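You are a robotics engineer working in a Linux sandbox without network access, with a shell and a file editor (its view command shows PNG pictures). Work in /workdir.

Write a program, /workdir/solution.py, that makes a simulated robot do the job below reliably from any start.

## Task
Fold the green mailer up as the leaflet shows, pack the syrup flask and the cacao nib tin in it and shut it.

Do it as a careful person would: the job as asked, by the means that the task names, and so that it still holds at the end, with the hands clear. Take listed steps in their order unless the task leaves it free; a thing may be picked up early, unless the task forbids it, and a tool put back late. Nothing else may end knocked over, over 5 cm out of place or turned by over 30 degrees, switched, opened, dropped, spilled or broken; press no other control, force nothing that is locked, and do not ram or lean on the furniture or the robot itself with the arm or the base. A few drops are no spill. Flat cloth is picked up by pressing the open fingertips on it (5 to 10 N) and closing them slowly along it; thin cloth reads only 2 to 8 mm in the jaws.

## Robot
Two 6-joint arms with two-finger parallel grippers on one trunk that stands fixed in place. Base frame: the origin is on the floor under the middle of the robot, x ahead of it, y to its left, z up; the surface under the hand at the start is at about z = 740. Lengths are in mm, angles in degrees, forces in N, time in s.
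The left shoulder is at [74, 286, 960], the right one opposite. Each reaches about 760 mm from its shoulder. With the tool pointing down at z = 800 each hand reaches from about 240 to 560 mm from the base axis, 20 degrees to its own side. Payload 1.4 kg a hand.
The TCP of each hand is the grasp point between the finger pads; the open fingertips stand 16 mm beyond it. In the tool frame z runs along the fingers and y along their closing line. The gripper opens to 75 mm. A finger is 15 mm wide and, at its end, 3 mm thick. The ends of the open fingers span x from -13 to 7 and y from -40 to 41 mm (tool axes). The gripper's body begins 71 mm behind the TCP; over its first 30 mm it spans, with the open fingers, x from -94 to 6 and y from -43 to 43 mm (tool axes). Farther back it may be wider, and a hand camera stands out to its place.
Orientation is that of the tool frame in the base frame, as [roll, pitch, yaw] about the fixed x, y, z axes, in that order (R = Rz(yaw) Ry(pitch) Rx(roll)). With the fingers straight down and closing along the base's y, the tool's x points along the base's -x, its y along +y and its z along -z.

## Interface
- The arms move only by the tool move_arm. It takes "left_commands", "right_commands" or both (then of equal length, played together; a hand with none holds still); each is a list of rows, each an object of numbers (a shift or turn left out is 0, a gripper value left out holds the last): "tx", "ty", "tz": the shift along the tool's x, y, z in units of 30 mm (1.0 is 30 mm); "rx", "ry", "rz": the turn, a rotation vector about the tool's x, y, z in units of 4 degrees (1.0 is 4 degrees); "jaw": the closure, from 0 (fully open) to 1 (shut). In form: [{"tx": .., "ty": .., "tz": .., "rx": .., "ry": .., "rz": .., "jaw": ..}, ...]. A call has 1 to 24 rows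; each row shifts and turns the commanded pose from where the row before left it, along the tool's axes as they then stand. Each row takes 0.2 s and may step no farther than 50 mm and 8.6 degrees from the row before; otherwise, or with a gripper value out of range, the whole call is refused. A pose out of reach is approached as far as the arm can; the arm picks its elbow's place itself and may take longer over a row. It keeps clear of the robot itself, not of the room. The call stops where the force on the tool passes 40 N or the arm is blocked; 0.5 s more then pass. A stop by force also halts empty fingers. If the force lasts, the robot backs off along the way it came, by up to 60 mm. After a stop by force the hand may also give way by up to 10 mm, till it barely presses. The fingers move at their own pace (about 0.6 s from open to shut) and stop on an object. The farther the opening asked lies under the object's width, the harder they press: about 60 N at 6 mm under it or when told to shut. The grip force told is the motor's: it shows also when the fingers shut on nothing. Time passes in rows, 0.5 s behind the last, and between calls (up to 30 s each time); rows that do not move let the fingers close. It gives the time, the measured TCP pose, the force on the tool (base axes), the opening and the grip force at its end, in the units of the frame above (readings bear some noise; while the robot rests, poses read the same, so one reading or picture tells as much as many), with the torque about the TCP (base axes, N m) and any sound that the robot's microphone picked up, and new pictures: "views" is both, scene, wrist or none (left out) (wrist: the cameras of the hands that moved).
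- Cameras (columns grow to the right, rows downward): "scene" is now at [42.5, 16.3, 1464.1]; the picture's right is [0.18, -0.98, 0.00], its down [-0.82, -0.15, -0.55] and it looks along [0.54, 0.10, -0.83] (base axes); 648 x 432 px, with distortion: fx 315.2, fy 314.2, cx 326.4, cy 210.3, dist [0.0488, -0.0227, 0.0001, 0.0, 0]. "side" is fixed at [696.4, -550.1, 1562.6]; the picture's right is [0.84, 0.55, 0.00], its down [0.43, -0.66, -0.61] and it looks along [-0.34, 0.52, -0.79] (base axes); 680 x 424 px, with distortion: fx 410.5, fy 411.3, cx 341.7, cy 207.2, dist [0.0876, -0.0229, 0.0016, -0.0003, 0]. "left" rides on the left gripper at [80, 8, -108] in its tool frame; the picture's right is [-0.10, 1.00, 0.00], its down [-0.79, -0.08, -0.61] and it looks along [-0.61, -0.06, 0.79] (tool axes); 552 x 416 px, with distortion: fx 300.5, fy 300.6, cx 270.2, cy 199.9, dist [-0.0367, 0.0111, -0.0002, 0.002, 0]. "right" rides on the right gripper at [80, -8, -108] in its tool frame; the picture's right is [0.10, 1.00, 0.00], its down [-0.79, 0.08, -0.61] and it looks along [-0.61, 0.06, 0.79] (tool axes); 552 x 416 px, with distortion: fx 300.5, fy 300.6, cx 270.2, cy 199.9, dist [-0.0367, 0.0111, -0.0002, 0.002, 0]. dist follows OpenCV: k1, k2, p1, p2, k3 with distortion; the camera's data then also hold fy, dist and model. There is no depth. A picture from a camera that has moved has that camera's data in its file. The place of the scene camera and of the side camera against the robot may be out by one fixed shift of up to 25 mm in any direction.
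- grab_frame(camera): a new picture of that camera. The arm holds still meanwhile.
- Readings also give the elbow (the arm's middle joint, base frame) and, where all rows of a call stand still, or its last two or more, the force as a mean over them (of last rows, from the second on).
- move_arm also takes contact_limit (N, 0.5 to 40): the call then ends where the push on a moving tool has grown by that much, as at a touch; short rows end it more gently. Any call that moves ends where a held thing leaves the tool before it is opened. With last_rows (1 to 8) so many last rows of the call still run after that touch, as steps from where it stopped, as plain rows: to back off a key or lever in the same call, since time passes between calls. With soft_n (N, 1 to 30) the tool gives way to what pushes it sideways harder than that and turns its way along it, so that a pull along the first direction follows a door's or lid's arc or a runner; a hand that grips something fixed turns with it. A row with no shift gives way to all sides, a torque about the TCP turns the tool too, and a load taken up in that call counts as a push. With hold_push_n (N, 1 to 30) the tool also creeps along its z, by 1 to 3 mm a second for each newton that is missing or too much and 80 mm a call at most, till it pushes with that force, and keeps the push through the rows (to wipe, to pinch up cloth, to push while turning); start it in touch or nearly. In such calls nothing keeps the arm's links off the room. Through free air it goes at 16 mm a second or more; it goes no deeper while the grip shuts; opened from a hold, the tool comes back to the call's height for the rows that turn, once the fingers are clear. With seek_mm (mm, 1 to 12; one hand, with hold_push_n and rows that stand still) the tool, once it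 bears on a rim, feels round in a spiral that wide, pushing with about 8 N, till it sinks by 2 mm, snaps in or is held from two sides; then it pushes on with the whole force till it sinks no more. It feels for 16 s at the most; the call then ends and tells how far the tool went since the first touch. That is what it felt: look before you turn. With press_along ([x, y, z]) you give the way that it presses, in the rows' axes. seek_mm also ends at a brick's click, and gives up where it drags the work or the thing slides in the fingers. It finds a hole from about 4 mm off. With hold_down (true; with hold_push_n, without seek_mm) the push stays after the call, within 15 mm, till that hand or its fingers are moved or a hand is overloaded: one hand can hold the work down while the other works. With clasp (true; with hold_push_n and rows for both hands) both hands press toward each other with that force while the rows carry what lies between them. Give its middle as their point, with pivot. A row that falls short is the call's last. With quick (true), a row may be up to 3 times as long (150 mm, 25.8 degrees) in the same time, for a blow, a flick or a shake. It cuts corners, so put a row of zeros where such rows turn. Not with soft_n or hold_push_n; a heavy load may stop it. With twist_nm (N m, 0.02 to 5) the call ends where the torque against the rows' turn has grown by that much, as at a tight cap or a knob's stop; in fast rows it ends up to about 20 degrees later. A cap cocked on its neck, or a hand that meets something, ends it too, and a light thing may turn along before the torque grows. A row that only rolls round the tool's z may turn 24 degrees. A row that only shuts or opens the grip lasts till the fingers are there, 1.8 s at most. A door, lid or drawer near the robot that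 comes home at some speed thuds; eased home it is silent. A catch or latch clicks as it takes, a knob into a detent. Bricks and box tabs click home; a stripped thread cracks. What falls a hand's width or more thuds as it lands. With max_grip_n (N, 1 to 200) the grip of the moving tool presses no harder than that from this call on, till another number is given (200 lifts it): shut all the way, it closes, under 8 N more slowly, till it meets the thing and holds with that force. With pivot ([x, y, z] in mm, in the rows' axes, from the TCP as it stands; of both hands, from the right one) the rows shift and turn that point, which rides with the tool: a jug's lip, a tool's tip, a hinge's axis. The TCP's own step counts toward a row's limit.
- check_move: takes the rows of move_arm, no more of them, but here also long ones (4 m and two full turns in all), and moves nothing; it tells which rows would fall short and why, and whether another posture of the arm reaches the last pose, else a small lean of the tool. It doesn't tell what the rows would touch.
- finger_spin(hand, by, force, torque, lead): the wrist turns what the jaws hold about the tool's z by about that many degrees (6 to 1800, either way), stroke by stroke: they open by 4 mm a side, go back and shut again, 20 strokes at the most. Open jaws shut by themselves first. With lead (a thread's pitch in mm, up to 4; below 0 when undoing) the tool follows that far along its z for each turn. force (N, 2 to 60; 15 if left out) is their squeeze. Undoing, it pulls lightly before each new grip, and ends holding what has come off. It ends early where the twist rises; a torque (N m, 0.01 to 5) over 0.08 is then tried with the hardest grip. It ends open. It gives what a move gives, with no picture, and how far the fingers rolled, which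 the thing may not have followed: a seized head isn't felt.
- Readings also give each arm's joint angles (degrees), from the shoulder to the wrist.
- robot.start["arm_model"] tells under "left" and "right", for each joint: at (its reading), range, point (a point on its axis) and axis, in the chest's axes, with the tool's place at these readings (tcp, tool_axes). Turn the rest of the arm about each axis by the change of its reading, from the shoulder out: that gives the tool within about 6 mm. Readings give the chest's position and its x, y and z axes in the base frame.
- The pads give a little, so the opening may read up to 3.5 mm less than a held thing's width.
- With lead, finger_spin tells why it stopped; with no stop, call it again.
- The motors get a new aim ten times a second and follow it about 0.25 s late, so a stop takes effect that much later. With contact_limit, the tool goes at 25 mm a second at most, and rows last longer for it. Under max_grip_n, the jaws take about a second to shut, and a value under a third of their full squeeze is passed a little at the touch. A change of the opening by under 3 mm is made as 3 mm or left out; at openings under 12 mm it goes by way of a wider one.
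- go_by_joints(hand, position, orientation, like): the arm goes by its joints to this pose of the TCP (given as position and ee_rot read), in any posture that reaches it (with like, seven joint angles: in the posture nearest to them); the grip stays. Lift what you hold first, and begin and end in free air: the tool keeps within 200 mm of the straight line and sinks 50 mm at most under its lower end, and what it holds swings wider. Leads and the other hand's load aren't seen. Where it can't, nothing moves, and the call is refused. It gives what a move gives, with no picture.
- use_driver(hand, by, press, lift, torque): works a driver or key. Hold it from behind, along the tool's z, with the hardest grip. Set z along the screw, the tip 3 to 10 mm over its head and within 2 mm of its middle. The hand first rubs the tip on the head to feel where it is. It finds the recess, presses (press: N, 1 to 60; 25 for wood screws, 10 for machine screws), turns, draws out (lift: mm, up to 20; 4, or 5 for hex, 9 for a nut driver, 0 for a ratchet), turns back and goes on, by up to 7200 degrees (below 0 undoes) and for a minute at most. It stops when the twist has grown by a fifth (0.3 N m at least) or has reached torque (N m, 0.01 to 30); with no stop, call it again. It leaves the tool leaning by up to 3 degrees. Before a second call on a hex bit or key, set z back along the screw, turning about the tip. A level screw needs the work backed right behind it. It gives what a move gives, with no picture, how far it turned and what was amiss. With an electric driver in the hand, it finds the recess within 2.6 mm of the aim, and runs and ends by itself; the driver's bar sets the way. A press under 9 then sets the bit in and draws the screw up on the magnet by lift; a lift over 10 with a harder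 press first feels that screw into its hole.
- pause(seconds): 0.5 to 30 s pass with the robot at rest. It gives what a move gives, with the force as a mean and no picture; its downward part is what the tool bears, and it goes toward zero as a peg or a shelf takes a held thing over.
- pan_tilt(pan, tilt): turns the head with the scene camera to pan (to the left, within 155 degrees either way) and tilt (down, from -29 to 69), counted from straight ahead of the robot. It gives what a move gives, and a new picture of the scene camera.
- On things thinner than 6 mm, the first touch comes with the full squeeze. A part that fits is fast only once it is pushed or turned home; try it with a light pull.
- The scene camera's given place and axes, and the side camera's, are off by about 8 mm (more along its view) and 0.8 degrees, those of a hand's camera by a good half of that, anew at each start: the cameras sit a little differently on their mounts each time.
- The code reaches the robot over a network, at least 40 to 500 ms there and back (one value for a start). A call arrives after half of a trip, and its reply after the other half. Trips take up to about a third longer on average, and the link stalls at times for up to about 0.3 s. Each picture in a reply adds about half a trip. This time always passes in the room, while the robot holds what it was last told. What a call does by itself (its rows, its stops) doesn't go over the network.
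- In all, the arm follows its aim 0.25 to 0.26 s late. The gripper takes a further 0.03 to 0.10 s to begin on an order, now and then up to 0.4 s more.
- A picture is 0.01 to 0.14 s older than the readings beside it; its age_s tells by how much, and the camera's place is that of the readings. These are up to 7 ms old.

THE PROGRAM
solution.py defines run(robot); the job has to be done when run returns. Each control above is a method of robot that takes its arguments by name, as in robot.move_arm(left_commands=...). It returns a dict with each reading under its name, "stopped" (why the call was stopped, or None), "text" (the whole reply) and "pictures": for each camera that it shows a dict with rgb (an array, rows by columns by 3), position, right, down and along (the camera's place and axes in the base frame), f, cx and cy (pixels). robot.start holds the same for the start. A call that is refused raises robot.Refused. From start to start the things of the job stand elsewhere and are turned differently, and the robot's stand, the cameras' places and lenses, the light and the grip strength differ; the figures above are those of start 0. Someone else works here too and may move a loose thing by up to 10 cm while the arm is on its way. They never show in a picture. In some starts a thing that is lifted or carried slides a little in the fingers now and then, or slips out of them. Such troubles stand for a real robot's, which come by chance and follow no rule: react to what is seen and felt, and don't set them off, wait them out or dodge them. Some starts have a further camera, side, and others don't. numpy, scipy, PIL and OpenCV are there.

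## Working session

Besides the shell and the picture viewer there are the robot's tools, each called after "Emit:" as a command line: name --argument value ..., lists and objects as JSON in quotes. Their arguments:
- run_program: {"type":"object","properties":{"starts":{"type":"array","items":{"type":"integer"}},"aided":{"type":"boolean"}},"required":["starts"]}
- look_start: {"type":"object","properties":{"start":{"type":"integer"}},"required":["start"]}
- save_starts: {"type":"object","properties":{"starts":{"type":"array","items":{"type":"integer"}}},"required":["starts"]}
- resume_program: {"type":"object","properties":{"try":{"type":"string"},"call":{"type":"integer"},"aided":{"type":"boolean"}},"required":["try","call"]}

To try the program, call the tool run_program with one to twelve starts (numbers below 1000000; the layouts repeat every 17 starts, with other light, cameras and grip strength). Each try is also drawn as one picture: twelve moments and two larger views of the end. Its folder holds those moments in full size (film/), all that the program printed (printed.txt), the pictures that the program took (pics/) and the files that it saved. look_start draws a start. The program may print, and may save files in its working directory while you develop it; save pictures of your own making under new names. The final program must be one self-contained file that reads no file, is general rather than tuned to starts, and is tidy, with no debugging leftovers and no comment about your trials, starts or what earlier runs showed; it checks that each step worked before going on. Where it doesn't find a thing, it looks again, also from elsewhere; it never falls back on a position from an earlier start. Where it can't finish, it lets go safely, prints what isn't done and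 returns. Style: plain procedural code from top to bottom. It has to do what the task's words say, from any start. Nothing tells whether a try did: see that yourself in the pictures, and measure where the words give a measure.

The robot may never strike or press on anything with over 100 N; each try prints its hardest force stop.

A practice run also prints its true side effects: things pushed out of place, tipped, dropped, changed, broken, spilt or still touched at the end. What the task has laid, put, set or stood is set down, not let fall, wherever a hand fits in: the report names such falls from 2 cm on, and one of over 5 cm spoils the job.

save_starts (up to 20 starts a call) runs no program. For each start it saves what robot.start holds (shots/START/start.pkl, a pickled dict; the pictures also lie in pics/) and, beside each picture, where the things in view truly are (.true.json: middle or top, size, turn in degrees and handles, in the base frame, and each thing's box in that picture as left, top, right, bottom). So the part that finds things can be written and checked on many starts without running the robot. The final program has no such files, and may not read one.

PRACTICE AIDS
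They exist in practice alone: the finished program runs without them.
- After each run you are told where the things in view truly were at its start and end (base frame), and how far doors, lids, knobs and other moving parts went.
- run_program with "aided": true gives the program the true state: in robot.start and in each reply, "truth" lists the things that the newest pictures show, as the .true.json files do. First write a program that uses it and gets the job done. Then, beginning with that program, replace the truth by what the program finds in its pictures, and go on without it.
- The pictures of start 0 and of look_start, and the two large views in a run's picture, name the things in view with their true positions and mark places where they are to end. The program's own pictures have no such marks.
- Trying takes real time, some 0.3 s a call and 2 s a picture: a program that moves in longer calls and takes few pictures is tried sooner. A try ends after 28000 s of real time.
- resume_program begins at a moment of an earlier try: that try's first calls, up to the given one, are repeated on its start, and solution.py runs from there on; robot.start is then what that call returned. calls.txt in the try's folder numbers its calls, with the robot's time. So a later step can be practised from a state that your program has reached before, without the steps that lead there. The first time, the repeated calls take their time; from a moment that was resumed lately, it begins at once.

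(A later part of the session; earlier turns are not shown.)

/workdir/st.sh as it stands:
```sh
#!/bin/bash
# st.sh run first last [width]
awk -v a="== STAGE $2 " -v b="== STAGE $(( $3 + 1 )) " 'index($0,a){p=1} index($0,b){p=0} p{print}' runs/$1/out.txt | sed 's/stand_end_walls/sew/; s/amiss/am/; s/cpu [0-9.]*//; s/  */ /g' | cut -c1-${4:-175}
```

```bash
cd /workdir && for d in runs/05[012]_start*; do echo -n "$(basename $d | sed 's/_start/ /') "; ./st.sh $(basename $d) 13 13 400 | grep -E "crease_tuck:[0-9]+ r" | sed -n '3p;4p;5p' | sed -E 's/^[0-9]+ t[0-9]+ crease_tuck:[0-9]+ //; s/(syrup|cacao)=\([^)]*\) ?//g' | tr '\n' ';' | cut -c1-260; echo; done
```

```text
050 102 r(42 55 214) lag(-2 0 0) F(0 -1 0) o2 | box=(392 -5 742 -93 0) tuck=3;r(36 137 151) lag(4 1 -5) F(2 -2 8) o2 | box=(410 -6 777 -91 39) lid=4 front=91 tuck=117;r(40 30 201) lag(0 -3 -3) F(-1 1 3) o2 | box=(395 -5 741 -92 0) back=90 lid=0 tuck=60;

050 129 r(44 57 215) lag(-4 0 -1) F(-1 0 2) o2 | box=(380 -8 742 -89 0) ;r(40 139 152) lag(0 -1 -7) F(2 -4 10) o2 | box=(402 -8 776 -87 38) front=91 lid=3 tuck=116;r(43 34 202) lag(-3 -6 -3) F(-2 3 1) o2 | box=(388 -7 742 -88 0) lid=0 tuck=59;

050 137 r(42 52 209) lag(-2 5 6) F(2 -1 0) o2 | box=(397 11 741 -93 0) lid=1;r(36 135 152) lag(4 3 -6) F(2 -3 8) o2 | box=(415 13 776 -93 38) front=91 lid=3 tuck=117;r(41 27 197) lag(-1 1 1) F(0 0 1) o2 | box=(390 12 743 -93 1) lid=-2 tuck=62;

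050 140 r(41 55 214) lag(-1 2 0) F(-1 -1 0) o2 | ;r(37 137 155) lag(3 1 -10) F(2 -5 10) o2 | box=(431 -7 777 -87 39) front=91 lid=3 tuck=117;r(42 32 203) lag(-2 -4 -5) F(0 1 3) o2 | box=(409 -9 743 -88 2) lid=-2 tuck=63;

050 142 r(41 58 217) lag(-1 -2 -3) F(0 0 1) o2 | box=(394 -1 742 -89 0) ;r(37 137 152) lag(3 0 -7) F(3 -4 10) o2 | box=(413 -2 777 -87 39) front=91 lid=3 tuck=118;r(43 34 203) lag(-3 -6 -4) F(3 -1 2) o2 | box=(388 -4 745 -89 4) lid=-1 tuck=65;

050 143 r(41 55 213) lag(-1 1 1) F(1 -2 0) o2 | box=(399 2 741 -93 0) ;r(36 136 152) lag(4 2 -7) F(1 -2 9) o2 | box=(415 1 776 -91 38) lid=3 tuck=117;r(41 30 199) lag(-1 -2 -1) F(-2 2 2) o2 | box=(397 1 742 -92 0) lid=-2 tuck=61;

050 144 r(42 53 214) lag(-2 3 0) F(1 -1 1) o2 | lid=1;r(39 132 149) lag(1 5 -4) F(1 -3 9) o2 | box=(405 1 776 -92 39) lid=3 front=91 tuck=117;r(44 26 196) lag(-4 2 2) F(1 0 3) o2 | box=(384 1 742 -93 1) lid=-2 tuck=62;

050 148 r(40 57 217) lag(0 0 -3) F(0 0 1) o2 | ;r(37 136 151) lag(3 2 -6) F(1 -2 9) o2 | box=(403 -5 776 -88 39) lid=3 tuck=118;r(43 29 198) lag(-3 -2 0) F(0 2 2) o2 | box=(379 -7 744 -90 3) lid=-2 tuck=64;

050 149 r(41 60 218) lag(-1 -4 -4) F(1 -1 0) o2 | box=(403 -4 741 -88 0) tuck=2;r(38 140 154) lag(2 -2 -9) F(0 -1 8) o2 | box=(427 -2 777 -87 39) lid=4 tuck=117;r(40 34 200) lag(0 -6 -2) F(0 1 3) o2 | box=(403 -3 744 -89 2) lid=-2 tuck=62;

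050 150 r(38 56 211) lag(2 1 3) F(0 0 1) o2 | box=(393 6 742 -91 0) lid=0;r(34 137 154) lag(6 0 -9) F(1 -3 9) o2 | box=(411 5 776 -90 38) front=91 lid=3 tuck=116;r(39 32 201) lag(1 -4 -3) F(1 1 3) o2 | box=(381 4 746 -91 4) lid=-2 tuck=65;

050 151 
050 152 r(40 56 217) lag(0 1 -2) F(0 1 2) o2 | ;r(38 136 146) lag(2 1 -1) F(2 -3 7) o2 | box=(403 -6 777 -90 39) front=91 lid=3 tuck=117;r(40 28 198) lag(0 -1 0) F(0 1 2) o2 | box=(383 -6 741 -90 0) lid=-2 tuck=61;

051 102 
051 149 r(41 57 213) lag(-1 0 2) F(1 -1 1) o2 | box=(402 -3 742 -89 0);r(37 139 156) lag(3 -1 -10) F(3 -3 10) o2 | box=(424 -1 776 -89 38) front=91 lid=3 tuck=116;r(40 31 199) lag(0 -3 0) F(1 1 1) o2 | box=(408 0 741 -89 0) lid=1 tuck=58;

051 151 
051 171 r(42 56 211) lag(-2 1 3) F(1 1 1) o2 | ;r(39 137 153) lag(1 1 -8) F(3 -4 12) o2 | box=(419 0 776 -87 38) front=91 lid=3 tuck=117;r(43 30 197) lag(-3 -3 1) F(0 1 2) o2 | box=(392 -2 744 -88 3) lid=-2 tuck=64;

051 172 r(42 57 213) lag(-2 -1 1) F(0 0 0) o2 | ;r(40 138 151) lag(0 0 -6) F(2 -3 10) o2 | box=(406 -7 776 -89 38) lid=3 front=91 tuck=117;r(43 29 197) lag(-3 -1 2) F(0 1 3) o2 | box=(386 -7 741 -90 0) lid=-2 tuck=61;

051 173 r(43 56 212) lag(-3 0 2) F(0 0 -1) o2 | ;r(38 138 153) lag(2 0 -7) F(3 -3 10) o2 | box=(411 1 776 -88 38) front=91 lid=3 tuck=116;r(42 30 196) lag(-2 -2 2) F(0 1 2) o2 | box=(385 0 743 -89 2) lid=-2 tuck=62;

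051 174 r(42 57 216) lag(-2 0 -2) F(1 -1 0) o2 | ;r(37 136 155) lag(3 1 -9) F(2 -4 10) o2 | box=(430 -8 776 -87 39) front=91 lid=3 tuck=118;r(40 33 204) lag(0 -5 -6) F(-2 2 2) o2 | box=(413 -6 741 -89 0) lid=-2 tuck=62;

051 175 r(42 59 218) lag(-2 -2 -4) F(1 -2 0) o2 | ;r(40 136 151) lag(0 2 -6) F(2 -3 9) o2 | box=(419 3 777 -88 40) front=91 lid=3 tuck=118;r(42 31 202) lag(-2 -3 -4) F(0 1 2) o2 | box=(396 3 744 -90 3) lid=-2 tuck=64;

051 176 r(40 59 216) lag(0 -3 -2) F(0 1 3) o2 | box=(395 -2 741 -91 0) tuck=2;r(35 138 152) lag(5 0 -7) F(1 -3 10) o2 | box=(413 -3 776 -89 39) front=91 lid=4 tuck=117;r(40 34 202) lag(0 -7 -4) F(0 1 2) o2 | box=(390 -3 744 -91 3) lid=-2 tuck=64;

051 181 r(42 56 214) lag(-2 1 0) F(0 -1 0) o2 | ;r(38 136 149) lag(2 2 -3) F(0 -1 8) o2 | box=(390 3 776 -88 38) front=91 lid=3 tuck=117;r(44 30 196) lag(-4 -2 2) F(1 0 1) o2 | box=(369 2 742 -89 1) lid=-2 tuck=62;

051 184 r(40 58 218) lag(0 -1 -4) F(2 -1 0) o2 | box=(392 1 742 -89 0) ;r(37 137 150) lag(3 1 -5) F(1 -3 8) o2 | box=(411 1 777 -87 40) lid=4 tuck=117;r(41 32 202) lag(-1 -5 -3) F(0 1 2) o2 | box=(383 -1 746 -89 4) lid=-1 tuck=65;

051 186 r(41 56 214) lag(-1 0 0) F(0 -1 1) o2 | box=(386 -4 742 -91 0) ;r(40 137 147) lag(0 0 -2) F(1 -2 7) o2 | box=(405 -4 776 -90 38) front=91 lid=3 tuck=116;r(41 30 197) lag(-1 -2 1) F(-1 2 2) o2 | box=(390 -4 741 -90 0) back=90 lid=1 tuck=58;

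052 102 r(43 57 216) lag(-3 0 -2) F(1 -2 0) o2 | box=(391 -7 742 -90 0);r(41 136 150) lag(-1 1 -5) F(2 -3 8) o2 | box=(408 -9 777 -88 40) lid=4 tuck=117;r(45 28 202) lag(-5 0 -4) F(-1 0 2) o2 | box=(384 -10 743 -90 2) lid=-2 tuck=63;

052 151 r(40 61 218) lag(0 -5 -4) F(-1 -1 0) o2 | ;r(38 137 157) lag(2 0 -12) F(1 -4 11) o2 | box=(436 9 782 -85 47) lid=39 tuck=91;r(45 23 178) lag(-5 5 20) F(-1 2 -1) o2 | box=(406 4 742 -86 0) lid=16 tuck=38;

052 177 r(43 56 213) lag(-3 1 1) F(0 0 0) o2 | ;r(41 137 153) lag(-1 1 -8) F(2 -3 10) o2 | box=(421 -2 776 -89 38) lid=3 tuck=117 front=91;r(44 29 198) lag(-4 -2 0) F(1 0 1) o2 | box=(390 -3 745 -90 3) lid=-2 tuck=64;

052 178 r(42 57 213) lag(-2 0 2) F(0 1 0) o2 | ;r(38 136 151) lag(2 2 -5) F(1 -2 9) o2 | box=(412 -4 776 -89 38) lid=3 front=91 tuck=117;r(41 30 198) lag(-1 -2 0) F(-2 1 0) o2 | box=(398 -3 742 -90 0) lid=0 tuck=59;

052 179 r(40 56 212) lag(0 0 2) F(0 0 1) o2 | box=(396 -2 742 -90 0);r(37 139 155) lag(3 -1 -10) F(2 -3 9) o2 | box=(414 -2 776 -89 38) front=91 lid=3 tuck=117;r(41 30 198) lag(-1 -2 0) F(-1 2 1) o2 | box=(399 -2 741 -90 0) lid=0 tuck=58;

052 180 r(40 57 213) lag(0 -1 1) F(1 0 -1) o2 | box=(378 -2 742 -93 0) ;r(36 136 150) lag(4 2 -5) F(2 -4 10) o2 | box=(395 -4 776 -91 39) front=91 lid=3 tuck=117;r(41 32 200) lag(-1 -4 -2) F(-2 1 2) o2 | box=(373 -3 743 -93 2) lid=-2 tuck=63;

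052 182 r(42 57 216) lag(-2 0 -1) F(1 -1 2) o2 | ;r(40 136 152) lag(0 1 -7) F(1 -3 10) o2 | box=(409 -5 776 -89 39) front=91 lid=3 tuck=117;r(44 31 199) lag(-4 -4 0) F(1 1 2) o2 | box=(383 -5 745 -92 3) lid=-2 tuck=64;

052 183 r(42 57 214) lag(-2 0 0) F(1 0 0) o2 | ;r(41 136 153) lag(-1 1 -8) F(2 -4 9) o2 | box=(418 -1 776 -89 38) lid=3 tuck=117;r(42 30 198) lag(-2 -2 0) F(-1 2 1) o2 | box=(402 -1 741 -90 0) lid=0 tuck=58;

052 185 
052 186 r(41 57 213) lag(-1 0 1) F(0 0 2) o2 | lid=-2 tuck=2;r(39 137 147) lag(1 0 -2) F(1 -2 8) o2 | box=(404 -4 776 -90 38) front=91 lid=3 tuck=116;r(41 31 197) lag(-1 -3 1) F(-2 1 2) o2 | box=(384 -6 742 -90 0) lid=-2 tuck=61;

052 187 r(44 57 216) lag(-4 -1 -1) F(0 0 0) o2 | tuck=2;r(40 137 149) lag(0 1 -4) F(3 -4 10) o2 | box=(415 -9 777 -90 40) lid=4 front=91 tuck=118;r(44 33 201) lag(-4 -5 -3) F(-2 2 2) o2 | box=(391 -9 745 -92 4) lid=-2 tuck=65;

052 190 r(41 58 211) lag(-1 -1 4) F(1 0 0) o2 | box=(394 4 742 -91 0);r(37 138 156) lag(3 -1 -10) F(2 -3 10) o2 | box=(412 5 775 -90 37) front=91 lid=3 tuck=117;r(42 31 196) lag(-2 -3 3) F(0 0 1) o2 | box=(385 6 743 -92 2) lid=-2 tuck=63;
```

```bash
cd /workdir && cat eyes.py; cat cams.py | head -150
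```

```text
# ---------------------------------------------------------------- seeing the mailer

PLATE = [(170, -400, 893), (170, 400, 893), (-100, 400, 893), (-100, -400, 893)]
View = namedtuple('View', 'picture pose colours green known')


def balanced(picture):
    """The picture with the table top made white."""
    rgb = cv2.GaussianBlur(picture['rgb'].astype(np.float32), (0, 0), .5)
    light = rgb.min(2)
    return rgb / np.median(rgb[light >= np.percentile(light, 80)], 0)


def warm(colours):
    red, green, blue = np.moveaxis(colours, 2, 0)
    return (red - blue > .22 * (red + blue) + .015) & (red > 1.1 * green)


def view_of(picture, pose):
    """How much of each pixel is green card, and which pixels the robot does not hide."""
    colours, square = balanced(picture), np.ones((3, 3), np.uint8)
    excess = colours[..., 1] - colours[..., 0]
    tint = excess / (colours[..., 1] + colours[..., 0] + .03)
    pure = np.clip((tint / np.median(np.r_[.25, tint[tint > .12]]) - .3) / .45, 0, 1)
    wide = np.ones((5, 5), np.uint8)
    share = np.clip(1.12 * excess / np.maximum(cv2.dilate(cv2.blur(excess, (3, 3)), wide), .05), 0, 1)
    green = np.maximum(pure, share * cv2.dilate(pure, wide))
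    links, hands = np.zeros((2, *green.shape), np.uint8)
    for h in HANDS:
        tips, _, joints, _ = (value[0] for value in chain(h, ik(h, reading(h))[0]))
        for mask, a, b, width in ((links, joints[1], joints[2], 100), (links, joints[2], joints[3], 95),
                                  (hands, joints[3], tips, 280)):
            depth = ((a + b) / 2 - pose[0]) @ pose[1][:, 2]
            if depth > 150:
                cv2.line(mask, *np.int32(project(picture, pose, [a, b])).tolist(), 1, int(picture['f'] * width / depth))
    cv2.fillConvexPoly(links, np.int32(project(picture, pose, PLATE)), 1)
    dark = hands & (colours.max(2) < .52) & (pure < .3) & ~warm(colours)
    dark = cv2.morphologyEx(dark, cv2.MORPH_OPEN, np.ones((4, 4), np.uint8))
    return View(picture, pose, colours, green, np.float32(links | cv2.dilate(dark, square, iterations=2) == 0))


def drawn(view, place, folds, window):
    """The mailer's green faces as they would show in a window (left, top, width, height) of a view."""
    pose = compose(invert(box_frame(place)), view.pose)
    canvas, slabs = np.zeros((window[3] * 3, window[2] * 3), np.uint8), []
    for name, (_, _, _, corners) in PANELS.items():
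        p, R = panel(name, folds)
        heights = (0, CARD) if (pose[0] - p) @ R[:, 2] > CARD / 2 else (CARD, 0)
        slabs.append((name, np.array([[(x, y, z) for x, y in corners] for z in heights]) @ R.T + p))

    def pixels(points):
        return np.int32((project(view.picture, pose, points) - window[:2] + 1 / 3) * 48)

    for name, slab in sorted(slabs, key=lambda s: -norm(s[1].mean((0, 1)) - pose[0])):
        far, near = pixels(slab)
        cv2.fillConvexPoly(canvas, cv2.convexHull(np.vstack([far, near])), 255, 8, 4)
        for i, j in CUTS[name]:
            cv2.fillConvexPoly(canvas, np.array([far[i], far[j], near[j], near[i]]), 0, 8, 4)
        cv2.fillConvexPoly(canvas, near, 255, 8, 4)
        if name == 'base':
            cv2.fillPoly(canvas, list(pixels(SLOTS)), 0, 8, 4)
    return np.float32(cv2.resize(canvas, window[2:], interpolation=cv2.INTER_AREA)) / 255


def search_mailer(view, place, folds, turns):
    """Where in the whole picture the mailer fits best."""
    signs, best = (2 * view.green - 1) * view.known, (-np.inf, None)
    size = signs.shape[::-1]
    for turn in turns:
        u, v = np.int32(project(view.picture, view.pose, vec(*place[:2], TABLE))).tolist()
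        shape = drawn(view, place + [0, 0, turn], folds, (u - 150, v - 150, 300, 300))
        scores = cv2.filter2D(signs, -1, shape, anchor=(150, 150), borderType=cv2.BORDER_CONSTANT)
        if scores.max() > best[0]:
            best = scores.max(), vec(*on_table(view, np.unravel_index(scores.T.argmax(), size))[:2], place[2] + turn)
    return best[1]


def on_table(view, pixel, height=0):
    """The point of a level over the table that shows at a pixel."""
    ray = vec(0, 0, 1)
    for _ in range(6):
        ray[:2] += (pixel - project(view.picture, (np.zeros(3), np.eye(3)), ray * 100)) / view.picture['f']
    ray = view.pose[1] @ ray
    return view.pose[0] + ray * (TABLE + height - view.pose[0][2]) / ray[2]


def fit_mailer(view, place, folds, free=(), scan=()):
    """The mailer's place and the angles of the free creases that match a view best, and the share left amiss.
    The creases in scan are tried through their whole range."""
    names = list(dict.fromkeys([*scan, *free]))
    reach = np.array([(x, y, z) for x in (-260, 260) for y in (-150, 320) for z in (0, 130)], float)
    corners = project(view.picture, compose(invert(box_frame(place)), view.pose), reach)
    low, high = (np.int32(np.clip(c, 0, view.green.shape[::-1])).tolist() for c in (corners.min(0), corners.max(0)))
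    window = *low, high[0] - low[0], high[1] - low[1]
    green, known = (image[low[1]:high[1], low[0]:high[0]] for image in (view.green, view.known))
    x = vec(*place, *(folds.get(name, 0) for name in names))
    steps = vec(1.5, 1.5, .5, *[2.5] * len(names))
    most = vec(*[np.inf] * 3, *({'front': 94, 'back': 94, 'lid': 92}.get(name, 140) for name in names))

    def misses(y, blur):
        wrong = (drawn(view, y[:3], {**folds, **dict(zip(names, y[3:]))}, window) - green) * known
        return cv2.GaussianBlur(wrong, (0, 0), blur).ravel()

    for blur in (3, 1.5, .8):
        for k in range(3, 3 + len(scan) * (blur > 1)):
            trials = [np.r_[x[:k], angle, x[k + 1:]] for angle in (x[k], *np.arange(0, min(most[k], 121), 8))]
            x = min(trials, key=lambda y: norm(misses(y, .8)))
        for _ in range(4):
            r = misses(x, blur)
            J = np.array([misses(x + d, blur) - misses(x - d, blur) for d in np.diag(steps)]).T / 2
            move_by = -np.linalg.solve(J.T @ J + .02 * np.eye(len(x)), J.T @ r)
            trials = [np.minimum(x + steps * np.clip(move_by * f, -6, 6), most) for f in (0, .5, 1, 2)]
            x = min(trials, key=lambda y: norm(misses(y, blur)))
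            if abs(move_by).max() < .15:
                break
    folds = {**folds, **dict(zip(names, x[3:].tolist()))}
    shape = drawn(view, x[:3], folds, window) * known
    near_it = cv2.dilate(shape, np.ones((9, 9), np.uint8)) > .5
    return x[:3], folds, float((abs(misses(x, 1.2)).reshape(shape.shape)[near_it] > .5).sum() / (shape.sum() + 1))


# ---------------------------------------------------------------- seeing the flask and the tin

# length (without the flask's cap), width and height
ITEMS = {'syrup flask': vec(92, 52, 22), 'cacao nib tin': vec(80, 52, 20)}


def item_mask(view, name):
    """The pixels that have an item's colour."""
    red, _, blue = np.moveaxis(view.colours, 2, 0)
    return np.uint8(warm(view.colours) & ((red > .55) & (red - blue > .3) if name == 'syrup flask' else red < .62))


def block(view, size, place, floor=0):
    """The outline in a view of a block that stands on the table."""
    corners = np.array([(x, y, z) for x in (-.5, .5) for y in (-.5, .5) for z in (0, 1)]) * size + [0, 0, floor]
    p, R = box_frame(place)
    return cv2.convexHull(np.float32(project(view.picture, view.pose, corners @ R.T + p)))[:, 0]


def find_item(view, name):
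    """The place (x, y, turn) of an item that lies flat on the table, or None."""
    size, found = ITEMS[name], []
    red, green, blue = np.moveaxis(view.colours, 2, 0)
    stain = np.clip(2 * (red - blue) if name == 'syrup flask' else 1.7 - 2 * green - view.green, 0, 1)

    def contrasts(place, width):
        outline = block(view, size - [1, 1, 0], place)
        sides = np.roll(outline, -1, 0) - outline
        lengths = np.hypot(*sides.T)
        points = outline[:, None] + np.linspace(.1, .9, 9)[:, None] * sides[:, None]
        normals = (sides[:, ::-1] * [1, -1] / lengths[:, None])[:, None] * width
        steps = sample(stain, points - normals) - sample(stain, points + normals)
        return steps, sample(view.known, points) * lengths[:, None] / (9 * lengths.sum())

    def score(place, width):
        return -np.multiply(*contrasts(place, width)).sum()

    mask = cv2.morphologyEx(item_mask(view, name), cv2.MORPH_CLOSE, np.ones((5, 5), np.uint8))
    for contour in cv2.findContours(mask, cv2.RETR_EXTERNAL, cv2.CHAIN_APPROX_NONE)[0]:
        place = vec(*on_table(view, np.float32(cv2.minAreaRect(contour)[0]), size[2] * .7)[:2], 0)
        area = cv2.contourArea(block(view, size, place))
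        if not (150 < place[0] < 850 and abs(place[1]) < 750
                and .35 * area < cv2.contourArea(cv2.convexHull(contour)) < 1.5 * area):
            continue
        pixel = area ** .5 / 30
        place = min((place + [x, y, turn] for x in (-7, 0, 7) for y in (-7, 0, 7) for turn in range(-90, 90, 12)),
                    key=lambda guess: score(guess, 2 * pixel))
        for width in (1.6 * pixel, max(.9, .6 * pixel)):
            place = minimize(score, place, width, 'Nelder-Mead',
                             options=dict(initial_simplex=place + 3 * np.eye(4, 3), xatol=.2, fatol=.002)).x
        steps, weights = contrasts(place, max(1.2, pixel))
        found.append(((weights * (steps > .2)).sum(), place))
    sure, place = max(found, key=lambda f: f[0], default=(0, None))
    return place if sure > .62 else None


# ---------------------------------------------------------------- cameras

def camera_pose(picture):
    u, _, v = np.linalg.svd(np.column_stack([picture['right'], picture['down'], picture['along']]))
    return vec(*picture['position']), u @ v


def project(picture, pose, points):
    Y = (np.asarray(points, float) - pose[0]) @ pose[1]
    z = np.maximum(Y[..., 2], 5)
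    x, y = Y[..., 0] / z, Y[..., 1] / z
    k1, k2, p1, p2, k3 = picture.get('dist', np.zeros(5))
    r = np.minimum(x * x + y * y, 2.5)
    g = 1 + r * (k1 + r * (k2 + r * k3))
    return np.stack([picture['f'] * (x * g + 2 * p1 * x * y + p2 * (r + 2 * x * x)) + picture['cx'],
                     picture.get('fy', picture['f']) * (y * g + p1 * (r + 2 * y * y) + 2 * p2 * x * y)
                     + picture['cy']], -1)


def sample(image, uv):
    return cv2.remap(image, np.float32(uv[..., 0]), np.float32(uv[..., 1]), cv2.INTER_LINEAR)


def mount(hand, x):
    p, R = S['mount'][hand]
    return p + x[15:18], rv(x[18:21]) @ R


HALF = np.array([(0, -114.6), (7, -117.5), (10, -124.6), (93, -124.6), (93, -122.5), (120, -121), (143, -108),
                 (143, -62), (140, -58.8), (93, -58.8), (93, -57.2), (163.5, -57.2), (163.5, -53.2), (235.7, -50.8),
                 (235.7, 50.8), (163.5, 53.2), (163.5, 57.2), (93, 57.2), (93, 58.8), (140, 58.8), (143, 62),
                 (143, 108), (120, 121), (93, 122.5), (83, 127), (100, 131.7), (112.5, 138.3), (125, 148.7),
                 (135, 161), (142.5, 174), (142.5, 207.5), (83, 229), (83, 236), (77.7, 236), (77.7, 279),
                 (75.5, 288), (69, 295), (60, 297.3), (0, 297.3)], float)
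OUTLINE = np.vstack([HALF, HALF[-2:0:-1] * [-1, 1]])


def rim(polygon, step=4.0):
    """Points along an anticlockwise polygon, and their outward normals."""
    points, normals = [], []
    for a, b in zip(polygon, np.roll(polygon, -1, 0)):
        n = int(norm(b - a) / step)
        for k in range(n):
            points.append([*(a + (b - a) * (k + .5) / n), 0])
            normals.append(unit([b[1] - a[1], a[0] - b[0], 0]))
    return np.array(points), np.array(normals)


def fit_flat(picture, pose, search=10):
    """The camera's pose against the flat blank, from the blank's outline, with its information matrix."""
    p, R = pose
    image = cv2.GaussianBlur(picture['rgb'].astype(np.float32), (0, 0), .7)
    red = image[..., 0].copy()
    green = np.float32((image[..., 1] > 1.15 * red) & (image[..., 1] > 40))
    bright = np.float32((red > 100) & (image[..., 1] < 1.1 * red))
    edge, N = rim(OUTLINE)
    soft = cv2.GaussianBlur(green - bright, (0, 0), 3)
    turns = [R @ rv([a, b, 0]) for a in range(-search, search + 1) for b in range(-search, search + 1)]
    scores = [sample(soft, project(picture, (p, Q), np.stack([edge - 4 * N, edge + 4 * N]))) for Q in turns]
    R = turns[np.argmax([np.maximum(v[0], 0) @ np.maximum(-v[1], 0) for v in scores])]
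    for reach in (14, 9, 5, 3, 3):
        P = edge + np.outer(((p - edge) * N).sum(1) < 0, [0, 0, CARD])
        uv = project(picture, (p, R), P)
        n = (project(picture, (p, R), P + np.cross([0, 0, 1], N)) - uv)[:, ::-1] * [1, -1]
        n *= (np.sign(((project(picture, (p, R), P + N) - uv) * n).sum(1)) / (np.hypot(*n.T) + 1e-9))[:, None]
        s = np.arange(-reach - 4, reach + 4.1, .5)
        lines = uv[:, None] + s[None, :, None] * n[:, None]
        values = sample(red, lines)
        slope = values[:, 9:-7] - values[:, 7:-9]
        good = slope * (sample(green, lines)[:, :-16] > .9) * (sample(bright, lines)[:, 16:] > .9)
        i = np.arange(len(P))
        k = np.clip(np.argmax(good * np.exp(-(s[8:-8] / reach) ** 2 / 2), 1), 1, good.shape[1] - 2)
        ok = (good[i, k] > 12) & ((P - p) @ R[:, 2] > 30)
        if ok.sum() < 40:
            return None
        bend = np.minimum(slope[i, k - 1] - 2 * slope[i, k] + slope[i, k + 1], -1e-3)
        offset = s[8:-8][k] + .5 * np.clip(.5 * (slope[i, k - 1] - slope[i, k + 1]) / bend, -1, 1)
        found = uv + offset[:, None] * n

        def misses(x):
            d = project(picture, (p + x[:3], rv(x[3:]) @ R), P[ok]) - found[ok]
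            return np.r_[(d * n[ok]).sum(1), x[:3] / 20, x[3:] / 5]

        fit = least_squares(misses, np.zeros(6), loss='cauchy', f_scale=reach / 4)
        p, R = p + fit.x[:3], rv(fit.x[3:]) @ R
    if np.median(abs(fit.fun)) > .7:
        return None
    spread = 2 * np.linalg.inv(fit.jac.T @ fit.jac) + np.diag([.5] * 3 + [.1] * 3) ** 2
    return dict(pose=(p, R), count=int(ok.sum()), weight=np.linalg.cholesky(np.linalg.inv(spread)).T)


def fingertips(hand, reply):
    """Pairs of (point in the fingertip frame, its pixel) for the finger ends in a wrist picture."""
    picture, gap = reply['pictures'][hand], reply[hand + '_opening']
    pairs = []
    for y in ((-gap / 2 - 1, gap / 2 + 1) if gap > 20 else (0,)):
        point = vec(5.5, y, 0)
        u, v = np.int32(project(picture, S['mount'][hand], point)) - [45, 35]
        patch = cv2.GaussianBlur(picture['rgb'][v:v + 80, u:u + 90, 1].astype(np.float32), (0, 0), .6)
        patch = cv2.resize(patch, None, fx=4, fy=4, interpolation=cv2.INTER_CUBIC)
        dark = np.percentile(patch[-40:], 12)
        level = (dark + np.percentile(patch[:60], 40)) / 2
        for _ in range(2):
            count, labels, stats, _ = cv2.connectedComponentsWithStats(np.uint8(patch < level))
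            rooted = [k for k in range(1, count)
                      if stats[k, 1] + stats[k, 3] == len(patch) and 24 < stats[k, 1] < len(patch) - 24]
            if not rooted:
                break
            k = max(rooted, key=lambda j: stats[j, 4])
            top = stats[k, 1]
            columns = np.nonzero(labels[top:top + 10] == k)[1]
            above = patch[top - 20:top - 8, int(columns.mean())].mean()
            level = (patch[top + 10:top + 24, int(columns.mean())].mean() + above) / 2
        else:
            if np.ptp(columns) < 56 and above > 1.4 * dark:
                pairs.append((point, vec(u + (columns.mean() + .5) / 4 - .5, v + top / 4 - .5)))
    return pairs


def box_frame(x):
    return vec(x[0], x[1], TABLE), rot(2, x[2])


def calibrate(views, tips, lenses, guess, spread):
    """Fit both arms' errors and the blank's place to wrist views of the blank and of the fingertips."""
    def unpack(y):
        arms = {h: ARM_MEAN + ARM_SPREAD * y[3 + 21 * k:24 + 21 * k] for k, h in enumerate(HANDS)}
        return guess + spread * y[:3], arms

    def misses(y):
        place, arms = unpack(y)
        out = []
        for h in HANDS:
            m = mount(h, arms[h])
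            out += [(project(lenses[h], m, point) - pixel) / .7 for point, pixel in tips[h]]
            if views[h]:
                for view, *pose in zip(views[h], *true_poses(h, np.array([v['q'] for v in views[h]]), arms[h])):
                    p, R = compose(invert(box_frame(place)), compose(pose, m))
                    turn = np.degrees(cv2.Rodrigues(R @ view['pose'][1].T)[0][:, 0])
                    out.append(view['weight'] @ np.r_[p - view['pose'][0], turn])
        r = np.concatenate(out)
        return np.r_[y, r / (1 + r * r / 4) ** .25]

    fit = least_squares(misses, np.zeros(45))
    S['place'], S['arm'] = unpack(fit.x)
    return float(np.sqrt(np.mean(fit.fun[45:] ** 2)))
```

```bash
cd /workdir && grep -E "lid=|tuck=" runs/052_start151/out.txt | grep -v RESULT | cut -c1-230 | head -20; ./st.sh 052_start151 12 12 230 | tail -22; ./st.sh 052_start190 13 13 230
```

```text
71 t154 fold_back_wall:294 l(-21 -4 52) lag(-3 1 3) F(0 0 1) o2 | box=(380 -12 844 -44 67) front=3 back=45 lid=13
72 t158 fold_back_wall:296 l(-29 -1 3) lag(4 -1 -3) F(-1 -3 14) o2 | box=(421 37 780 -42 138) Lwal=-2 front=-4 back=137 lid=1
174 t368 draw_wall:477 l(-75 15 64) lag(1 11 2) F(-1 0 6) o24 | back=83 lid=-2
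206 t420 stand_end_walls:515 l(-71 2 62) lag(1 -7 -2) F(0 -2 18) o26 roll 3.1/0.2 | front=80 back=83 lid=0
239 t482 close_left_wall:652 r(87 -5 34) lag(3 -3 2) F(0 -3 9) o9 | box=(384 8 742 -87 1) lid=-2
310 t607 crease_wings:753 l(-120 53 129) lag(2 3 0) F(-1 -1 1) o2 r(118 56 130) lag(0 1 -1) F(1 -1 1) o2 | box=(388 2 742 -86 0) syrup=(395 -8 754 -88 0) cacao=(387 -3 775 92 0) lid=0
319 t629 squeeze_wings:777 l(-68 11 139) lag(-6 5 -6) F(-1 1 -1) o54 r(66 14 135) lag(8 2 -2) F(1 -4 0) o54 | box=(401 7 741 -86 0) syrup=(407 -2 754 -88 0) cacao=(400 2 775 92 0) Lwin=111 lid=-2 Rwin=114
320 t633 squeeze_wings:778 l(-45 50 136) lag(4 3 -4) F(-3 0 2) o7 r(43 48 133) lag(-2 5 0) F(4 -4 0) o8 | box=(398 5 742 -86 0) syrup=(403 -5 754 -88 0) cacao=(398 0 775 91 0) Lwin=172 lid=0 Rwin=172
329 t653 crease_tuck:809 r(38 137 157) lag(2 0 -12) F(1 -4 11) o2 | box=(436 9 782 -85 47) syrup=(466 -2 769 -85 47) cacao=(482 3 783 95 47) lid=39 tuck=91
330 t655 crease_tuck:811 r(45 23 178) lag(-5 5 20) F(-1 2 -1) o2 | box=(406 4 742 -86 0) syrup=(435 -8 754 -86 0) cacao=(435 -4 775 94 0) lid=16 tuck=38
344 t680 fetch_mailer:358 l(121 0 114) lag(235 10 6) F(-1 0 1) o50 | box=(438 -190 741 -53 0) syrup=(469 -187 754 -53 0) cacao=(467 -182 775 126 0) lid=28 tuck=47 !! SHORT left hand out of reach, approached as far as the arm can: 
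347 t681 withdraw:896 l(132 8 118) lag(-11 -8 -5) F(0 2 1) o50 | lid=32 !! SHORT left hand out of reach, approached as far as the arm can: row 1 (row 1: the arm can't take that pose from this posture; short by 11.0 mm and 1.0 degr
348 t682 withdraw:896 l(125 6 120) lag(-5 -6 -6) F(-3 -2 0) o50 | box=(434 -192 742 -51 0) syrup=(465 -187 754 -51 0) cacao=(463 -183 775 129 0) lid=29
349 t683 withdraw:897 l(115 -3 113) lag(6 3 0) F(-3 -3 -1) o50 | box=(430 -193 741 -49 0) syrup=(462 -187 754 -50 0) cacao=(459 -183 775 131 0) lid=22
350 t685 withdraw:898 l(98 -4 170) lag(-1 8 13) F(-1 -1 0) o50 | lid=18 !! SHORT left hand out of reach, approached as far as the arm can: row 4 (row 4: joint 4 at its end (1 is at the shoulder); short by 15.0 mm and 0.0 degrees)
== STAGE 12 fold_wings call 306 t 597.9 real 2311
307 SURVEY fold_wings:785 (381 -5 -88) true (386 2 741 -87 0) am 0.00 Lwin 1/0 Rwin -0/0 | 
308 t604 crease_wings:751 l(-174 54 167) lag(2 1 -1) F(0 -1 0) o49 r(173 52 161) lag(-1 5 5) F(0 -1 0) o50 | 
309 t606 crease_wings:752 l(-120 54 130) lag(2 2 -2) F(0 -1 0) o49 r(118 59 132) lag(0 -3 -4) F(0 1 1) o50 | 
310 t607 crease_wings:753 l(-120 53 129) lag(2 3 0) F(-1 -1 1) o2 r(118 56 130) lag(0 1 -1) F(1 -1 1) o2 | box=(388 2 742 -86 0) syrup=(395 -8 754 -88 0) cacao=(387 -3 775 92 0) lid=0
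311 t612 crease_wings:759 l(-70 24 128) lag(3 0 1) F(-1 -1 2) o2 r(108 35 129) lag(-1 -4 0) F(0 0 0) o2 | box=(398 5 742 -86 0) syrup=(404 -5 754 -88 0) cacao=(397 0 775 92 0) Lwin=113 Rwin=48
312 t616 crease_wings:759 l(-103 25 128) lag(3 0 1) F(0 2 -2) o2 r(69 26 129) lag(-2 -2 0) F(5 0 0) o2 | box=(397 7 742 -88 0) syrup=(402 -3 754 -89 0) cacao=(395 2 775 91 0) Lwin=60 Rwin=117
313 t618 crease_wings:759 l(-103 25 127) lag(3 1 1) F(1 0 0) o2 r(101 28 128) lag(-1 -3 0) F(0 0 1) o2 | box=(397 8 742 -87 0) syrup=(403 -2 754 -89 0) cacao=(396 3 775 91 0) Rwin=62
314 t620 crease_wings:760 l(-102 24 128) lag(2 1 1) F(0 1 0) o30 r(101 28 128) lag(-1 -3 0) F(0 0 0) o30 | box=(397 8 741 -87 0) Lwin=57 Rwin=59
315 t621 crease_wings:761 l(-123 -15 157) lag(1 2 2) F(1 1 0) o30 r(121 -11 159) lag(1 -2 0) F(-2 2 0) o30 | 
316 SURVEY fold_wings:788 (389 0 -88) true (397 8 741 -87 0) am 0.00 Lwin 59/57 Rwin 63/59 | 
317 t626 squeeze_wings:775 l(-152 18 130) lag(2 2 3) F(0 -1 -1) o54 r(150 19 130) lag(0 1 2) F(-1 -2 0) o54 | 
318 t628 squeeze_wings:776 l(-114 19 132) lag(2 1 1) F(0 2 0) o54 r(112 23 131) lag(0 -3 1) F(0 1 0) o54 | 
319 t629 squeeze_wings:777 l(-68 11 139) lag(-6 5 -6) F(-1 1 -1) o54 r(66 14 135) lag(8 2 -2) F(1 -4 0) o54 | box=(401 7 741 -86 0) syrup=(407 -2 754 -88 0) cacao=(400 2 775 92 0) Lwin=111 lid=-2 Rwin=114
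320 t633 squeeze_wings:778 l(-45 50 136) lag(4 3 -4) F(-3 0 2) o7 r(43 48 133) lag(-2 5 0) F(4 -4 0) o8 | box=(398 5 742 -86 0) syrup=(403 -5 754 -88 0) cacao=(398 0 775 91 0) Lwin=172 lid=0 Rwin=172
321 t635 squeeze_wings:780 l(-81 15 130) lag(1 1 3) F(1 2 0) o54 r(78 13 127) lag(2 3 6) F(-1 1 0) o54 | box=(400 6 741 -86 0) syrup=(405 -4 754 -88 0) cacao=(399 1 775 91 0) Lwin=98 Rwin=107
322 t636 squeeze_wings:781 l(-170 16 133) lag(0 2 -1) F(1 -1 0) o54 r(167 16 131) lag(3 2 2) F(-1 -2 0) o54 | Lwin=92 Rwin=93
323 SURVEY fold_wings:792 (394 -2 -87) true (400 6 741 -86 0) am 0.00 Lwin 96/92 Rwin 96/93 | 
324 t642 park:21 l(-347 -89 193) lag(0 2 2) F(0 0 0) o54 r(331 -123 193) lag(1 2 2) F(0 -1 0) o54 | 
== RESULT 12 fold_wings True | box=(400 6 741 -86 0) syrup=(405 -4 754 -88 0) cacao=(399 1 775 91 0) Lfe=90 Llin=88 Rlin=89 Ltop=91 Rtop=91 Lwal=90 Lbe=90 front=89 back=90 Lwin=92 lid=-1 Rwal=90 Rfe=90 Rbe=90 Rwin=93
== STAGE 13 crease_tuck call 269 t 560.5 real 2262
270 SURVEY crease_tuck:805 (393 4 -92) true (394 4 741 -91 0) am 0.00 tuck -3/0 | 
271 t565 crease_tuck:806 r(68 57 266) lag(0 0 3) F(2 -3 -2) o50 | 
272 t566 crease_tuck:807 r(41 57 211) lag(-1 0 3) F(0 0 0) o50 | 
273 t568 crease_tuck:808 r(41 58 211) lag(-1 -1 4) F(1 0 0) o2 | box=(394 4 742 -91 0)
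274 t572 crease_tuck:809 r(37 138 156) lag(3 -1 -10) F(2 -3 10) o2 | box=(412 5 775 -90 37) syrup=(443 18 768 90 37) cacao=(456 4 784 -90 37) front=91 lid=3 tuck=117
275 t574 crease_tuck:811 r(42 31 196) lag(-2 -3 3) F(0 0 1) o2 | box=(385 6 743 -92 2) syrup=(415 18 755 88 2) cacao=(415 4 776 -92 2) lid=-2 tuck=63
276 t576 crease_tuck:812 r(42 28 193) lag(-2 0 6) F(-1 2 -1) o40 | box=(385 6 741 -92 0) syrup=(414 18 754 88 0) cacao=(414 4 775 -92 0) tuck=60
277 t577 crease_tuck:813 r(192 -9 223) lag(1 -1 -1) F(-1 1 1) o40 | 
278 SURVEY crease_tuck:815 (386 5 -92) true (385 6 741 -92 0) am 0.00 tuck 58/60 | 
== RESULT 13 crease_tuck True | box=(385 6 741 -92 0) syrup=(414 18 754 88 0) cacao=(414 4 775 -92 0) Llin=88 Ltop=91 Lwal=90 Lbe=90 Lfe=90 Lwin=93 back=89 front=91 Rwal=90 Rbe=90 lid=-1 Rfe=90 Rtop=90 Rlin=89 Rwin=93 tuck=60
```

```bash
cd /workdir && ls runs/052_start151/pics | tail -30; ls runs/052_start151/film; cat runs/052_start151/printed.txt | tail; grep -n "" runs/052_start151/calls.txt | sed -n '325,335p' | cut -c1-400
```

```text
365_scene.json
365_scene.png
366_scene.json
366_scene.png
367_scene.json
367_scene.png
368_side.json
368_side.png
369_scene.json
369_scene.png
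375_scene.json
375_scene.png
377_side.json
377_side.png
378_scene.json
378_scene.png
389_scene.json
389_scene.png
390_scene.json
390_scene.png
392_left.json
392_left.png
395_side.json
395_side.png
396_scene.json
396_scene.png
415_side.json
415_side.png
416_scene.json
416_scene.png
00_0s.png
01_78s.png
02_182s.png
03_317s.png
04_416s.png
05_455s.png
06_544s.png
07_584s.png
08_637s.png
09_663s.png
10_692s.png
11_736s.png
Not done: folding the tuck flap, shutting the lid. a place is out of reach
325:325 641.7 s grab_frame
326:326 645.9 s move_arm
327:327 647.3 s move_arm
328:328 649.1 s move_arm
329:329 652.6 s move_arm
330:330 655.3 s move_arm
331:331 656.3 s move_arm
332:332 658.1 s move_arm
333:333 658.2 s grab_frame
334:334 660.5 s grab_frame
335:335 662.7 s grab_frame
```

```bash
cd /workdir && for s in 102 187 177 180 186 190 179 178 151; do echo "--- $s"; ./st.sh 052_start$s 8 8 200 | grep -E "sew" | sed -E 's/^[0-9]+ t[0-9]+ //; s/true \([^)]*\) am 0.0+ //; s/box=\([^)]*\) ?//; s/^[0-9]+ SURVEY sew:[0-9]+ \([^)]*\)/     S/' | grep -v "^     S" | head -11; done
```

```text
--- 102
sew:499 l(-74 1 101) lag(2 -1 -3) F(0 -1 1) o75 roll 0.5/0.0 | 
sew:501 l(-77 4 70) lag(5 -4 0) F(-1 1 9) o75 roll 1.8/2.5 | 
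sew:506 l(-79 3 65) lag(7 -3 4) F(0 3 17) o62 roll 0.6/2.5 | back=70
sew:515 l(-78 9 61) lag(7 -9 4) F(0 3 15) o44 roll 1.0/1.3 | back=64 front=85
sew:499 l(-76 3 99) lag(4 1 -1) F(0 1 -1) o75 roll 0.2/0.0 | 
sew:501 l(-77 5 69) lag(5 -1 1) F(-1 3 9) o75 roll 2.2/2.5 | 
sew:506 l(-80 9 66) lag(8 -5 3) F(0 1 17) o63 roll 2.1/2.5 | back=71 front=72
sew:515 l(-79 4 62) lag(7 0 3) F(-2 -1 18) o45 roll -0.1/1.3 | back=76 front=77
sew:515 l(-79 4 59) lag(8 0 3) F(-2 1 16) o33 roll -0.3/1.2 | back=79 front=82
sew:515 l(-77 2 57) lag(8 1 3) F(-2 2 16) o29 roll -2.6/-1.3 | Lbe=85 back=82 front=84
sew:515 l(-77 2 54) lag(8 1 5) F(-2 2 16) o17 roll -5.6/-3.7 | Lfe=91 back=84 front=89
--- 187
sew:499 l(-72 1 100) lag(0 -1 -2) F(0 0 2) o75 roll 0.4/0.0 | 
sew:501 l(-73 3 71) lag(1 -3 -1) F(-1 1 9) o74 roll 2.1/2.5 | front=68
sew:506 l(-75 4 68) lag(3 -4 1) F(0 3 17) o63 roll 1.6/2.5 | back=68 front=71
sew:515 l(-74 9 64) lag(3 -9 1) F(0 3 15) o45 roll 1.4/1.3 | back=64 front=84
sew:499 l(-73 6 102) lag(1 -2 -4) F(1 -2 0) o75 roll 0.6/0.0 | 
sew:501 l(-74 6 71) lag(2 -2 -1) F(-1 0 7) o75 roll 2.5/2.5 | 
sew:506 l(-75 10 68) lag(3 -6 1) F(0 1 18) o62 roll 3.1/2.5 | back=70 front=74
sew:515 l(-74 6 64) lag(3 -2 1) F(-1 2 16) o45 roll 1.2/1.3 | Lfe=86 back=79 front=79
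sew:515 l(-74 7 62) lag(4 -3 0) F(-2 1 18) o37 roll 2.0/2.8 | back=81 front=84
sew:515 l(-74 8 60) lag(4 -4 0) F(-3 2 18) o27 roll 2.1/2.5 | back=85 front=88
--- 177
sew:499 l(-71 -1 101) lag(-1 1 -3) F(-1 0 1) o75 roll 0.2/0.0 | 
sew:501 l(-73 1 72) lag(1 -1 -2) F(-1 1 11) o75 roll 2.0/2.5 | 
sew:506 l(-73 2 70) lag(1 -2 -1) F(1 2 18) o63 roll 1.7/2.5 | front=75
sew:515 l(-71 2 68) lag(0 -2 -3) F(-1 1 18) o44 roll 1.6/1.3 | Lbe=84 back=73 front=83
sew:515 l(-71 -6 64) lag(0 4 -1) F(-2 0 19) o36 roll -7.4/-6.8 | back=83 Lfe=92 front=81
sew:515 l(-71 -4 62) lag(2 2 -2) F(-2 1 18) o28 roll -7.0/-6.5 | front=86
sew:515 l(-71 -7 58) lag(2 5 1) F(-1 -1 18) o21 roll -11.0/-11.0 | Lbe=86 Lfe=94 front=90
sew:515 l(-70 -4 59) lag(1 0 0) F(-1 0 18) o21 roll -11.0/-11.0 | 
sew:515 l(-70 -4 59) lag(1 1 -1) F(-2 1 18) o21 roll -11.0/-11.0 | 
sew:515 l(-70 -4 59) lag(1 1 -1) F(-1 0 19) o21 roll -11.0/-11.0 | 
sew:499 l(-72 3 101) lag(0 0 -3) F(0 0 2) o75 roll 0.5/0.0 | 
--- 180
sew:499 l(-73 0 100) lag(1 0 -2) F(0 0 1) o75 roll 0.3/0.0 | 
sew:501 l(-76 1 69) lag(4 -1 1) F(-2 3 11) o75 roll 1.1/2.5 | 
sew:506 l(-76 1 67) lag(4 -1 2) F(0 -1 20) o62 roll 0.2/2.5 | front=75 back=67
sew:515 l(-76 1 64) lag(4 -1 1) F(-2 0 18) o45 roll 0.0/1.3 | front=83 back=72
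sew:515 l(-74 -7 60) lag(3 4 2) F(-1 0 18) o34 roll -10.5/-8.3 | Lfe=84 Lbe=82 back=82
sew:515 l(-74 -6 57) lag(4 3 3) F(-1 0 18) o26 roll -12.7/-11.0 | front=89 back=80
sew:515 l(-74 -1 56) lag(5 -2 3) F(-2 1 18) o23 roll -11.5/-11.0 | front=92
sew:515 l(-74 0 56) lag(5 -3 3) F(-1 2 19) o20 roll -12.2/-11.0 | Lbe=80 back=64
sew:499 l(-74 5 100) lag(2 -1 -2) F(0 -1 1) o75 roll 0.3/0.0 | 
sew:501 l(-76 5 69) lag(4 -1 1) F(-1 1 10) o75 roll 1.6/2.5 | 
sew:506 l(-76 7 66) lag(4 -3 3) F(0 -1 19) o63 roll 2.5/2.5 | front=77 back=68
--- 186
sew:499 l(-72 2 100) lag(0 -2 -2) F(0 0 2) o75 roll 0.4/0.0 | 
sew:501 l(-76 2 70) lag(4 -2 0) F(0 0 10) o75 roll 1.3/2.5 | Lfe=87
sew:506 l(-76 -2 65) lag(4 2 4) F(0 2 18) o62 roll 0.0/2.5 | back=67 front=74
sew:515 l(-75 -1 63) lag(3 1 2) F(-1 1 17) o45 roll -0.6/1.3 | back=74 front=80
sew:515 l(-75 -5 60) lag(4 3 2) F(0 0 18) o37 roll -5.7/-3.8 | back=79
sew:515 l(-75 -5 56) lag(5 3 4) F(-1 1 17) o25 roll -7.6/-5.9 | Lbe=84 front=89
sew:515 l(-75 -2 53) lag(6 -1 6) F(-1 2 15) o22 roll -12.3/-11.0 | Lbe=82 back=64 front=92
sew:499 l(-74 6 100) lag(2 -2 -2) F(0 1 0) o75 roll 0.5/0.0 | 
sew:501 l(-75 6 69) lag(3 -2 1) F(0 3 8) o75 roll 2.0/2.5 | 
sew:506 l(-76 7 66) lag(4 -3 3) F(0 2 17) o62 roll 2.1/2.5 | back=69 front=74
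sew:515 l(-76 3 63) lag(4 1 2) F(-2 -1 20) o48 roll 0.7/1.3 | back=77 front=76
--- 190
sew:499 l(-72 3 102) lag(0 -3 -4) F(0 1 0) o75 roll 0.5/0.0 | 
sew:501 l(-74 6 71) lag(2 -6 -1) F(-1 0 7) o75 roll 2.5/2.5 | 
sew:506 l(-76 7 67) lag(4 -7 2) F(-2 0 20) o63 roll 3.0/2.5 | back=67 front=76
sew:515 l(-74 5 64) lag(2 -5 1) F(-2 -1 16) o46 roll 2.3/1.3 | Lbe=87 back=76 front=80
sew:515 l(-73 2 62) lag(2 -3 0) F(-3 -1 19) o36 roll -1.9/-2.5 | Lfe=84 back=84 front=82
sew:515 l(-73 3 59) lag(3 -4 2) F(-2 0 19) o26 roll -1.8/-1.8 | back=87 front=87
--- 179
sew:499 l(-73 2 99) lag(1 -2 -1) F(-1 -2 0) o75 roll 0.4/0.0 | 
sew:501 l(-74 4 72) lag(2 -4 -2) F(0 2 10) o75 roll 2.3/2.5 | 
sew:506 l(-74 3 68) lag(2 -3 1) F(1 1 19) o62 roll 1.8/2.5 | back=68 front=76
sew:515 l(-74 3 65) lag(3 -3 0) F(-2 -1 18) o45 roll 1.9/1.3 | Lfe=84 back=76 front=83 lid=0
sew:515 l(-73 -3 62) lag(3 1 0) F(-2 -1 18) o36 roll -5.0/-4.8 | back=84
sew:515 l(-73 -1 61) lag(3 0 0) F(-2 0 20) o28 roll -4.9/-4.1 | Lbe=83 front=87
--- 178
sew:499 l(-73 0 100) lag(1 0 -2) F(0 1 -1) o74 roll 0.2/0.0 | 
sew:501 l(-75 0 69) lag(3 0 1) F(-2 1 10) o74 roll 1.6/2.5 | 
sew:501 l(-76 5 69) lag(4 -3 1) F(-1 2 9) o74 roll 2.2/2.5 | 
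sew:506 l(-78 7 64) lag(6 -5 5) F(0 1 18) o63 roll 3.0/2.5 | back=67 front=74
sew:515 l(-77 3 61) lag(6 -1 4) F(-2 0 18) o45 roll 1.2/1.3 | Lbe=81 back=77 front=78
sew:515 l(-77 2 58) lag(7 -1 4) F(-3 0 18) o37 roll 0.7/0.7 | back=81 front=82
sew:515 l(-76 2 55) lag(7 0 5) F(-2 1 18) o25 roll 0.7/0.8 | back=87 front=87
--- 151
sew:499 l(-73 2 100) lag(1 -2 -2) F(0 -1 1) o75 roll 0.4/0.0 | 
sew:501 l(-75 3 72) lag(3 -3 -2) F(-1 3 9) o75 roll 2.6/2.5 | front=72
sew:506 l(-77 15 67) lag(5 -15 2) F(-1 0 17) o63 roll 7.3/2.5 | Lfe=82 front=85 back=60
sew:499 l(-74 1 100) lag(2 -1 -2) F(0 -2 0) o75 roll 0.2/0.0 | 
sew:501 l(-74 5 71) lag(2 -5 -1) F(-1 1 11) o75 roll 3.0/2.5 | front=75
sew:506 l(-76 12 68) lag(4 -12 1) F(0 1 16) o63 roll 6.8/2.5 | Lfe=80 front=83
sew:515 l(-73 1 65) lag(2 -1 0) F(-1 -3 19) o45 roll 4.0/1.3 | Lbe=90 front=69 back=78
sew:499 l(-73 -3 101) lag(1 -1 -3) F(-1 -1 2) o75 roll 0.8/0.0 | 
sew:501 l(-74 -1 73) lag(2 -3 -3) F(-2 2 9) o75 roll 3.0/2.5 | front=69
sew:506 l(-76 8 68) lag(4 -12 1) F(-1 0 17) o62 roll 5.9/2.5 | Lfe=78 front=81 back=62
sew:515 l(-75 5 66) lag(3 -9 -1) F(-2 -1 19) o45 roll 5.9/1.3 | front=78 back=71
```

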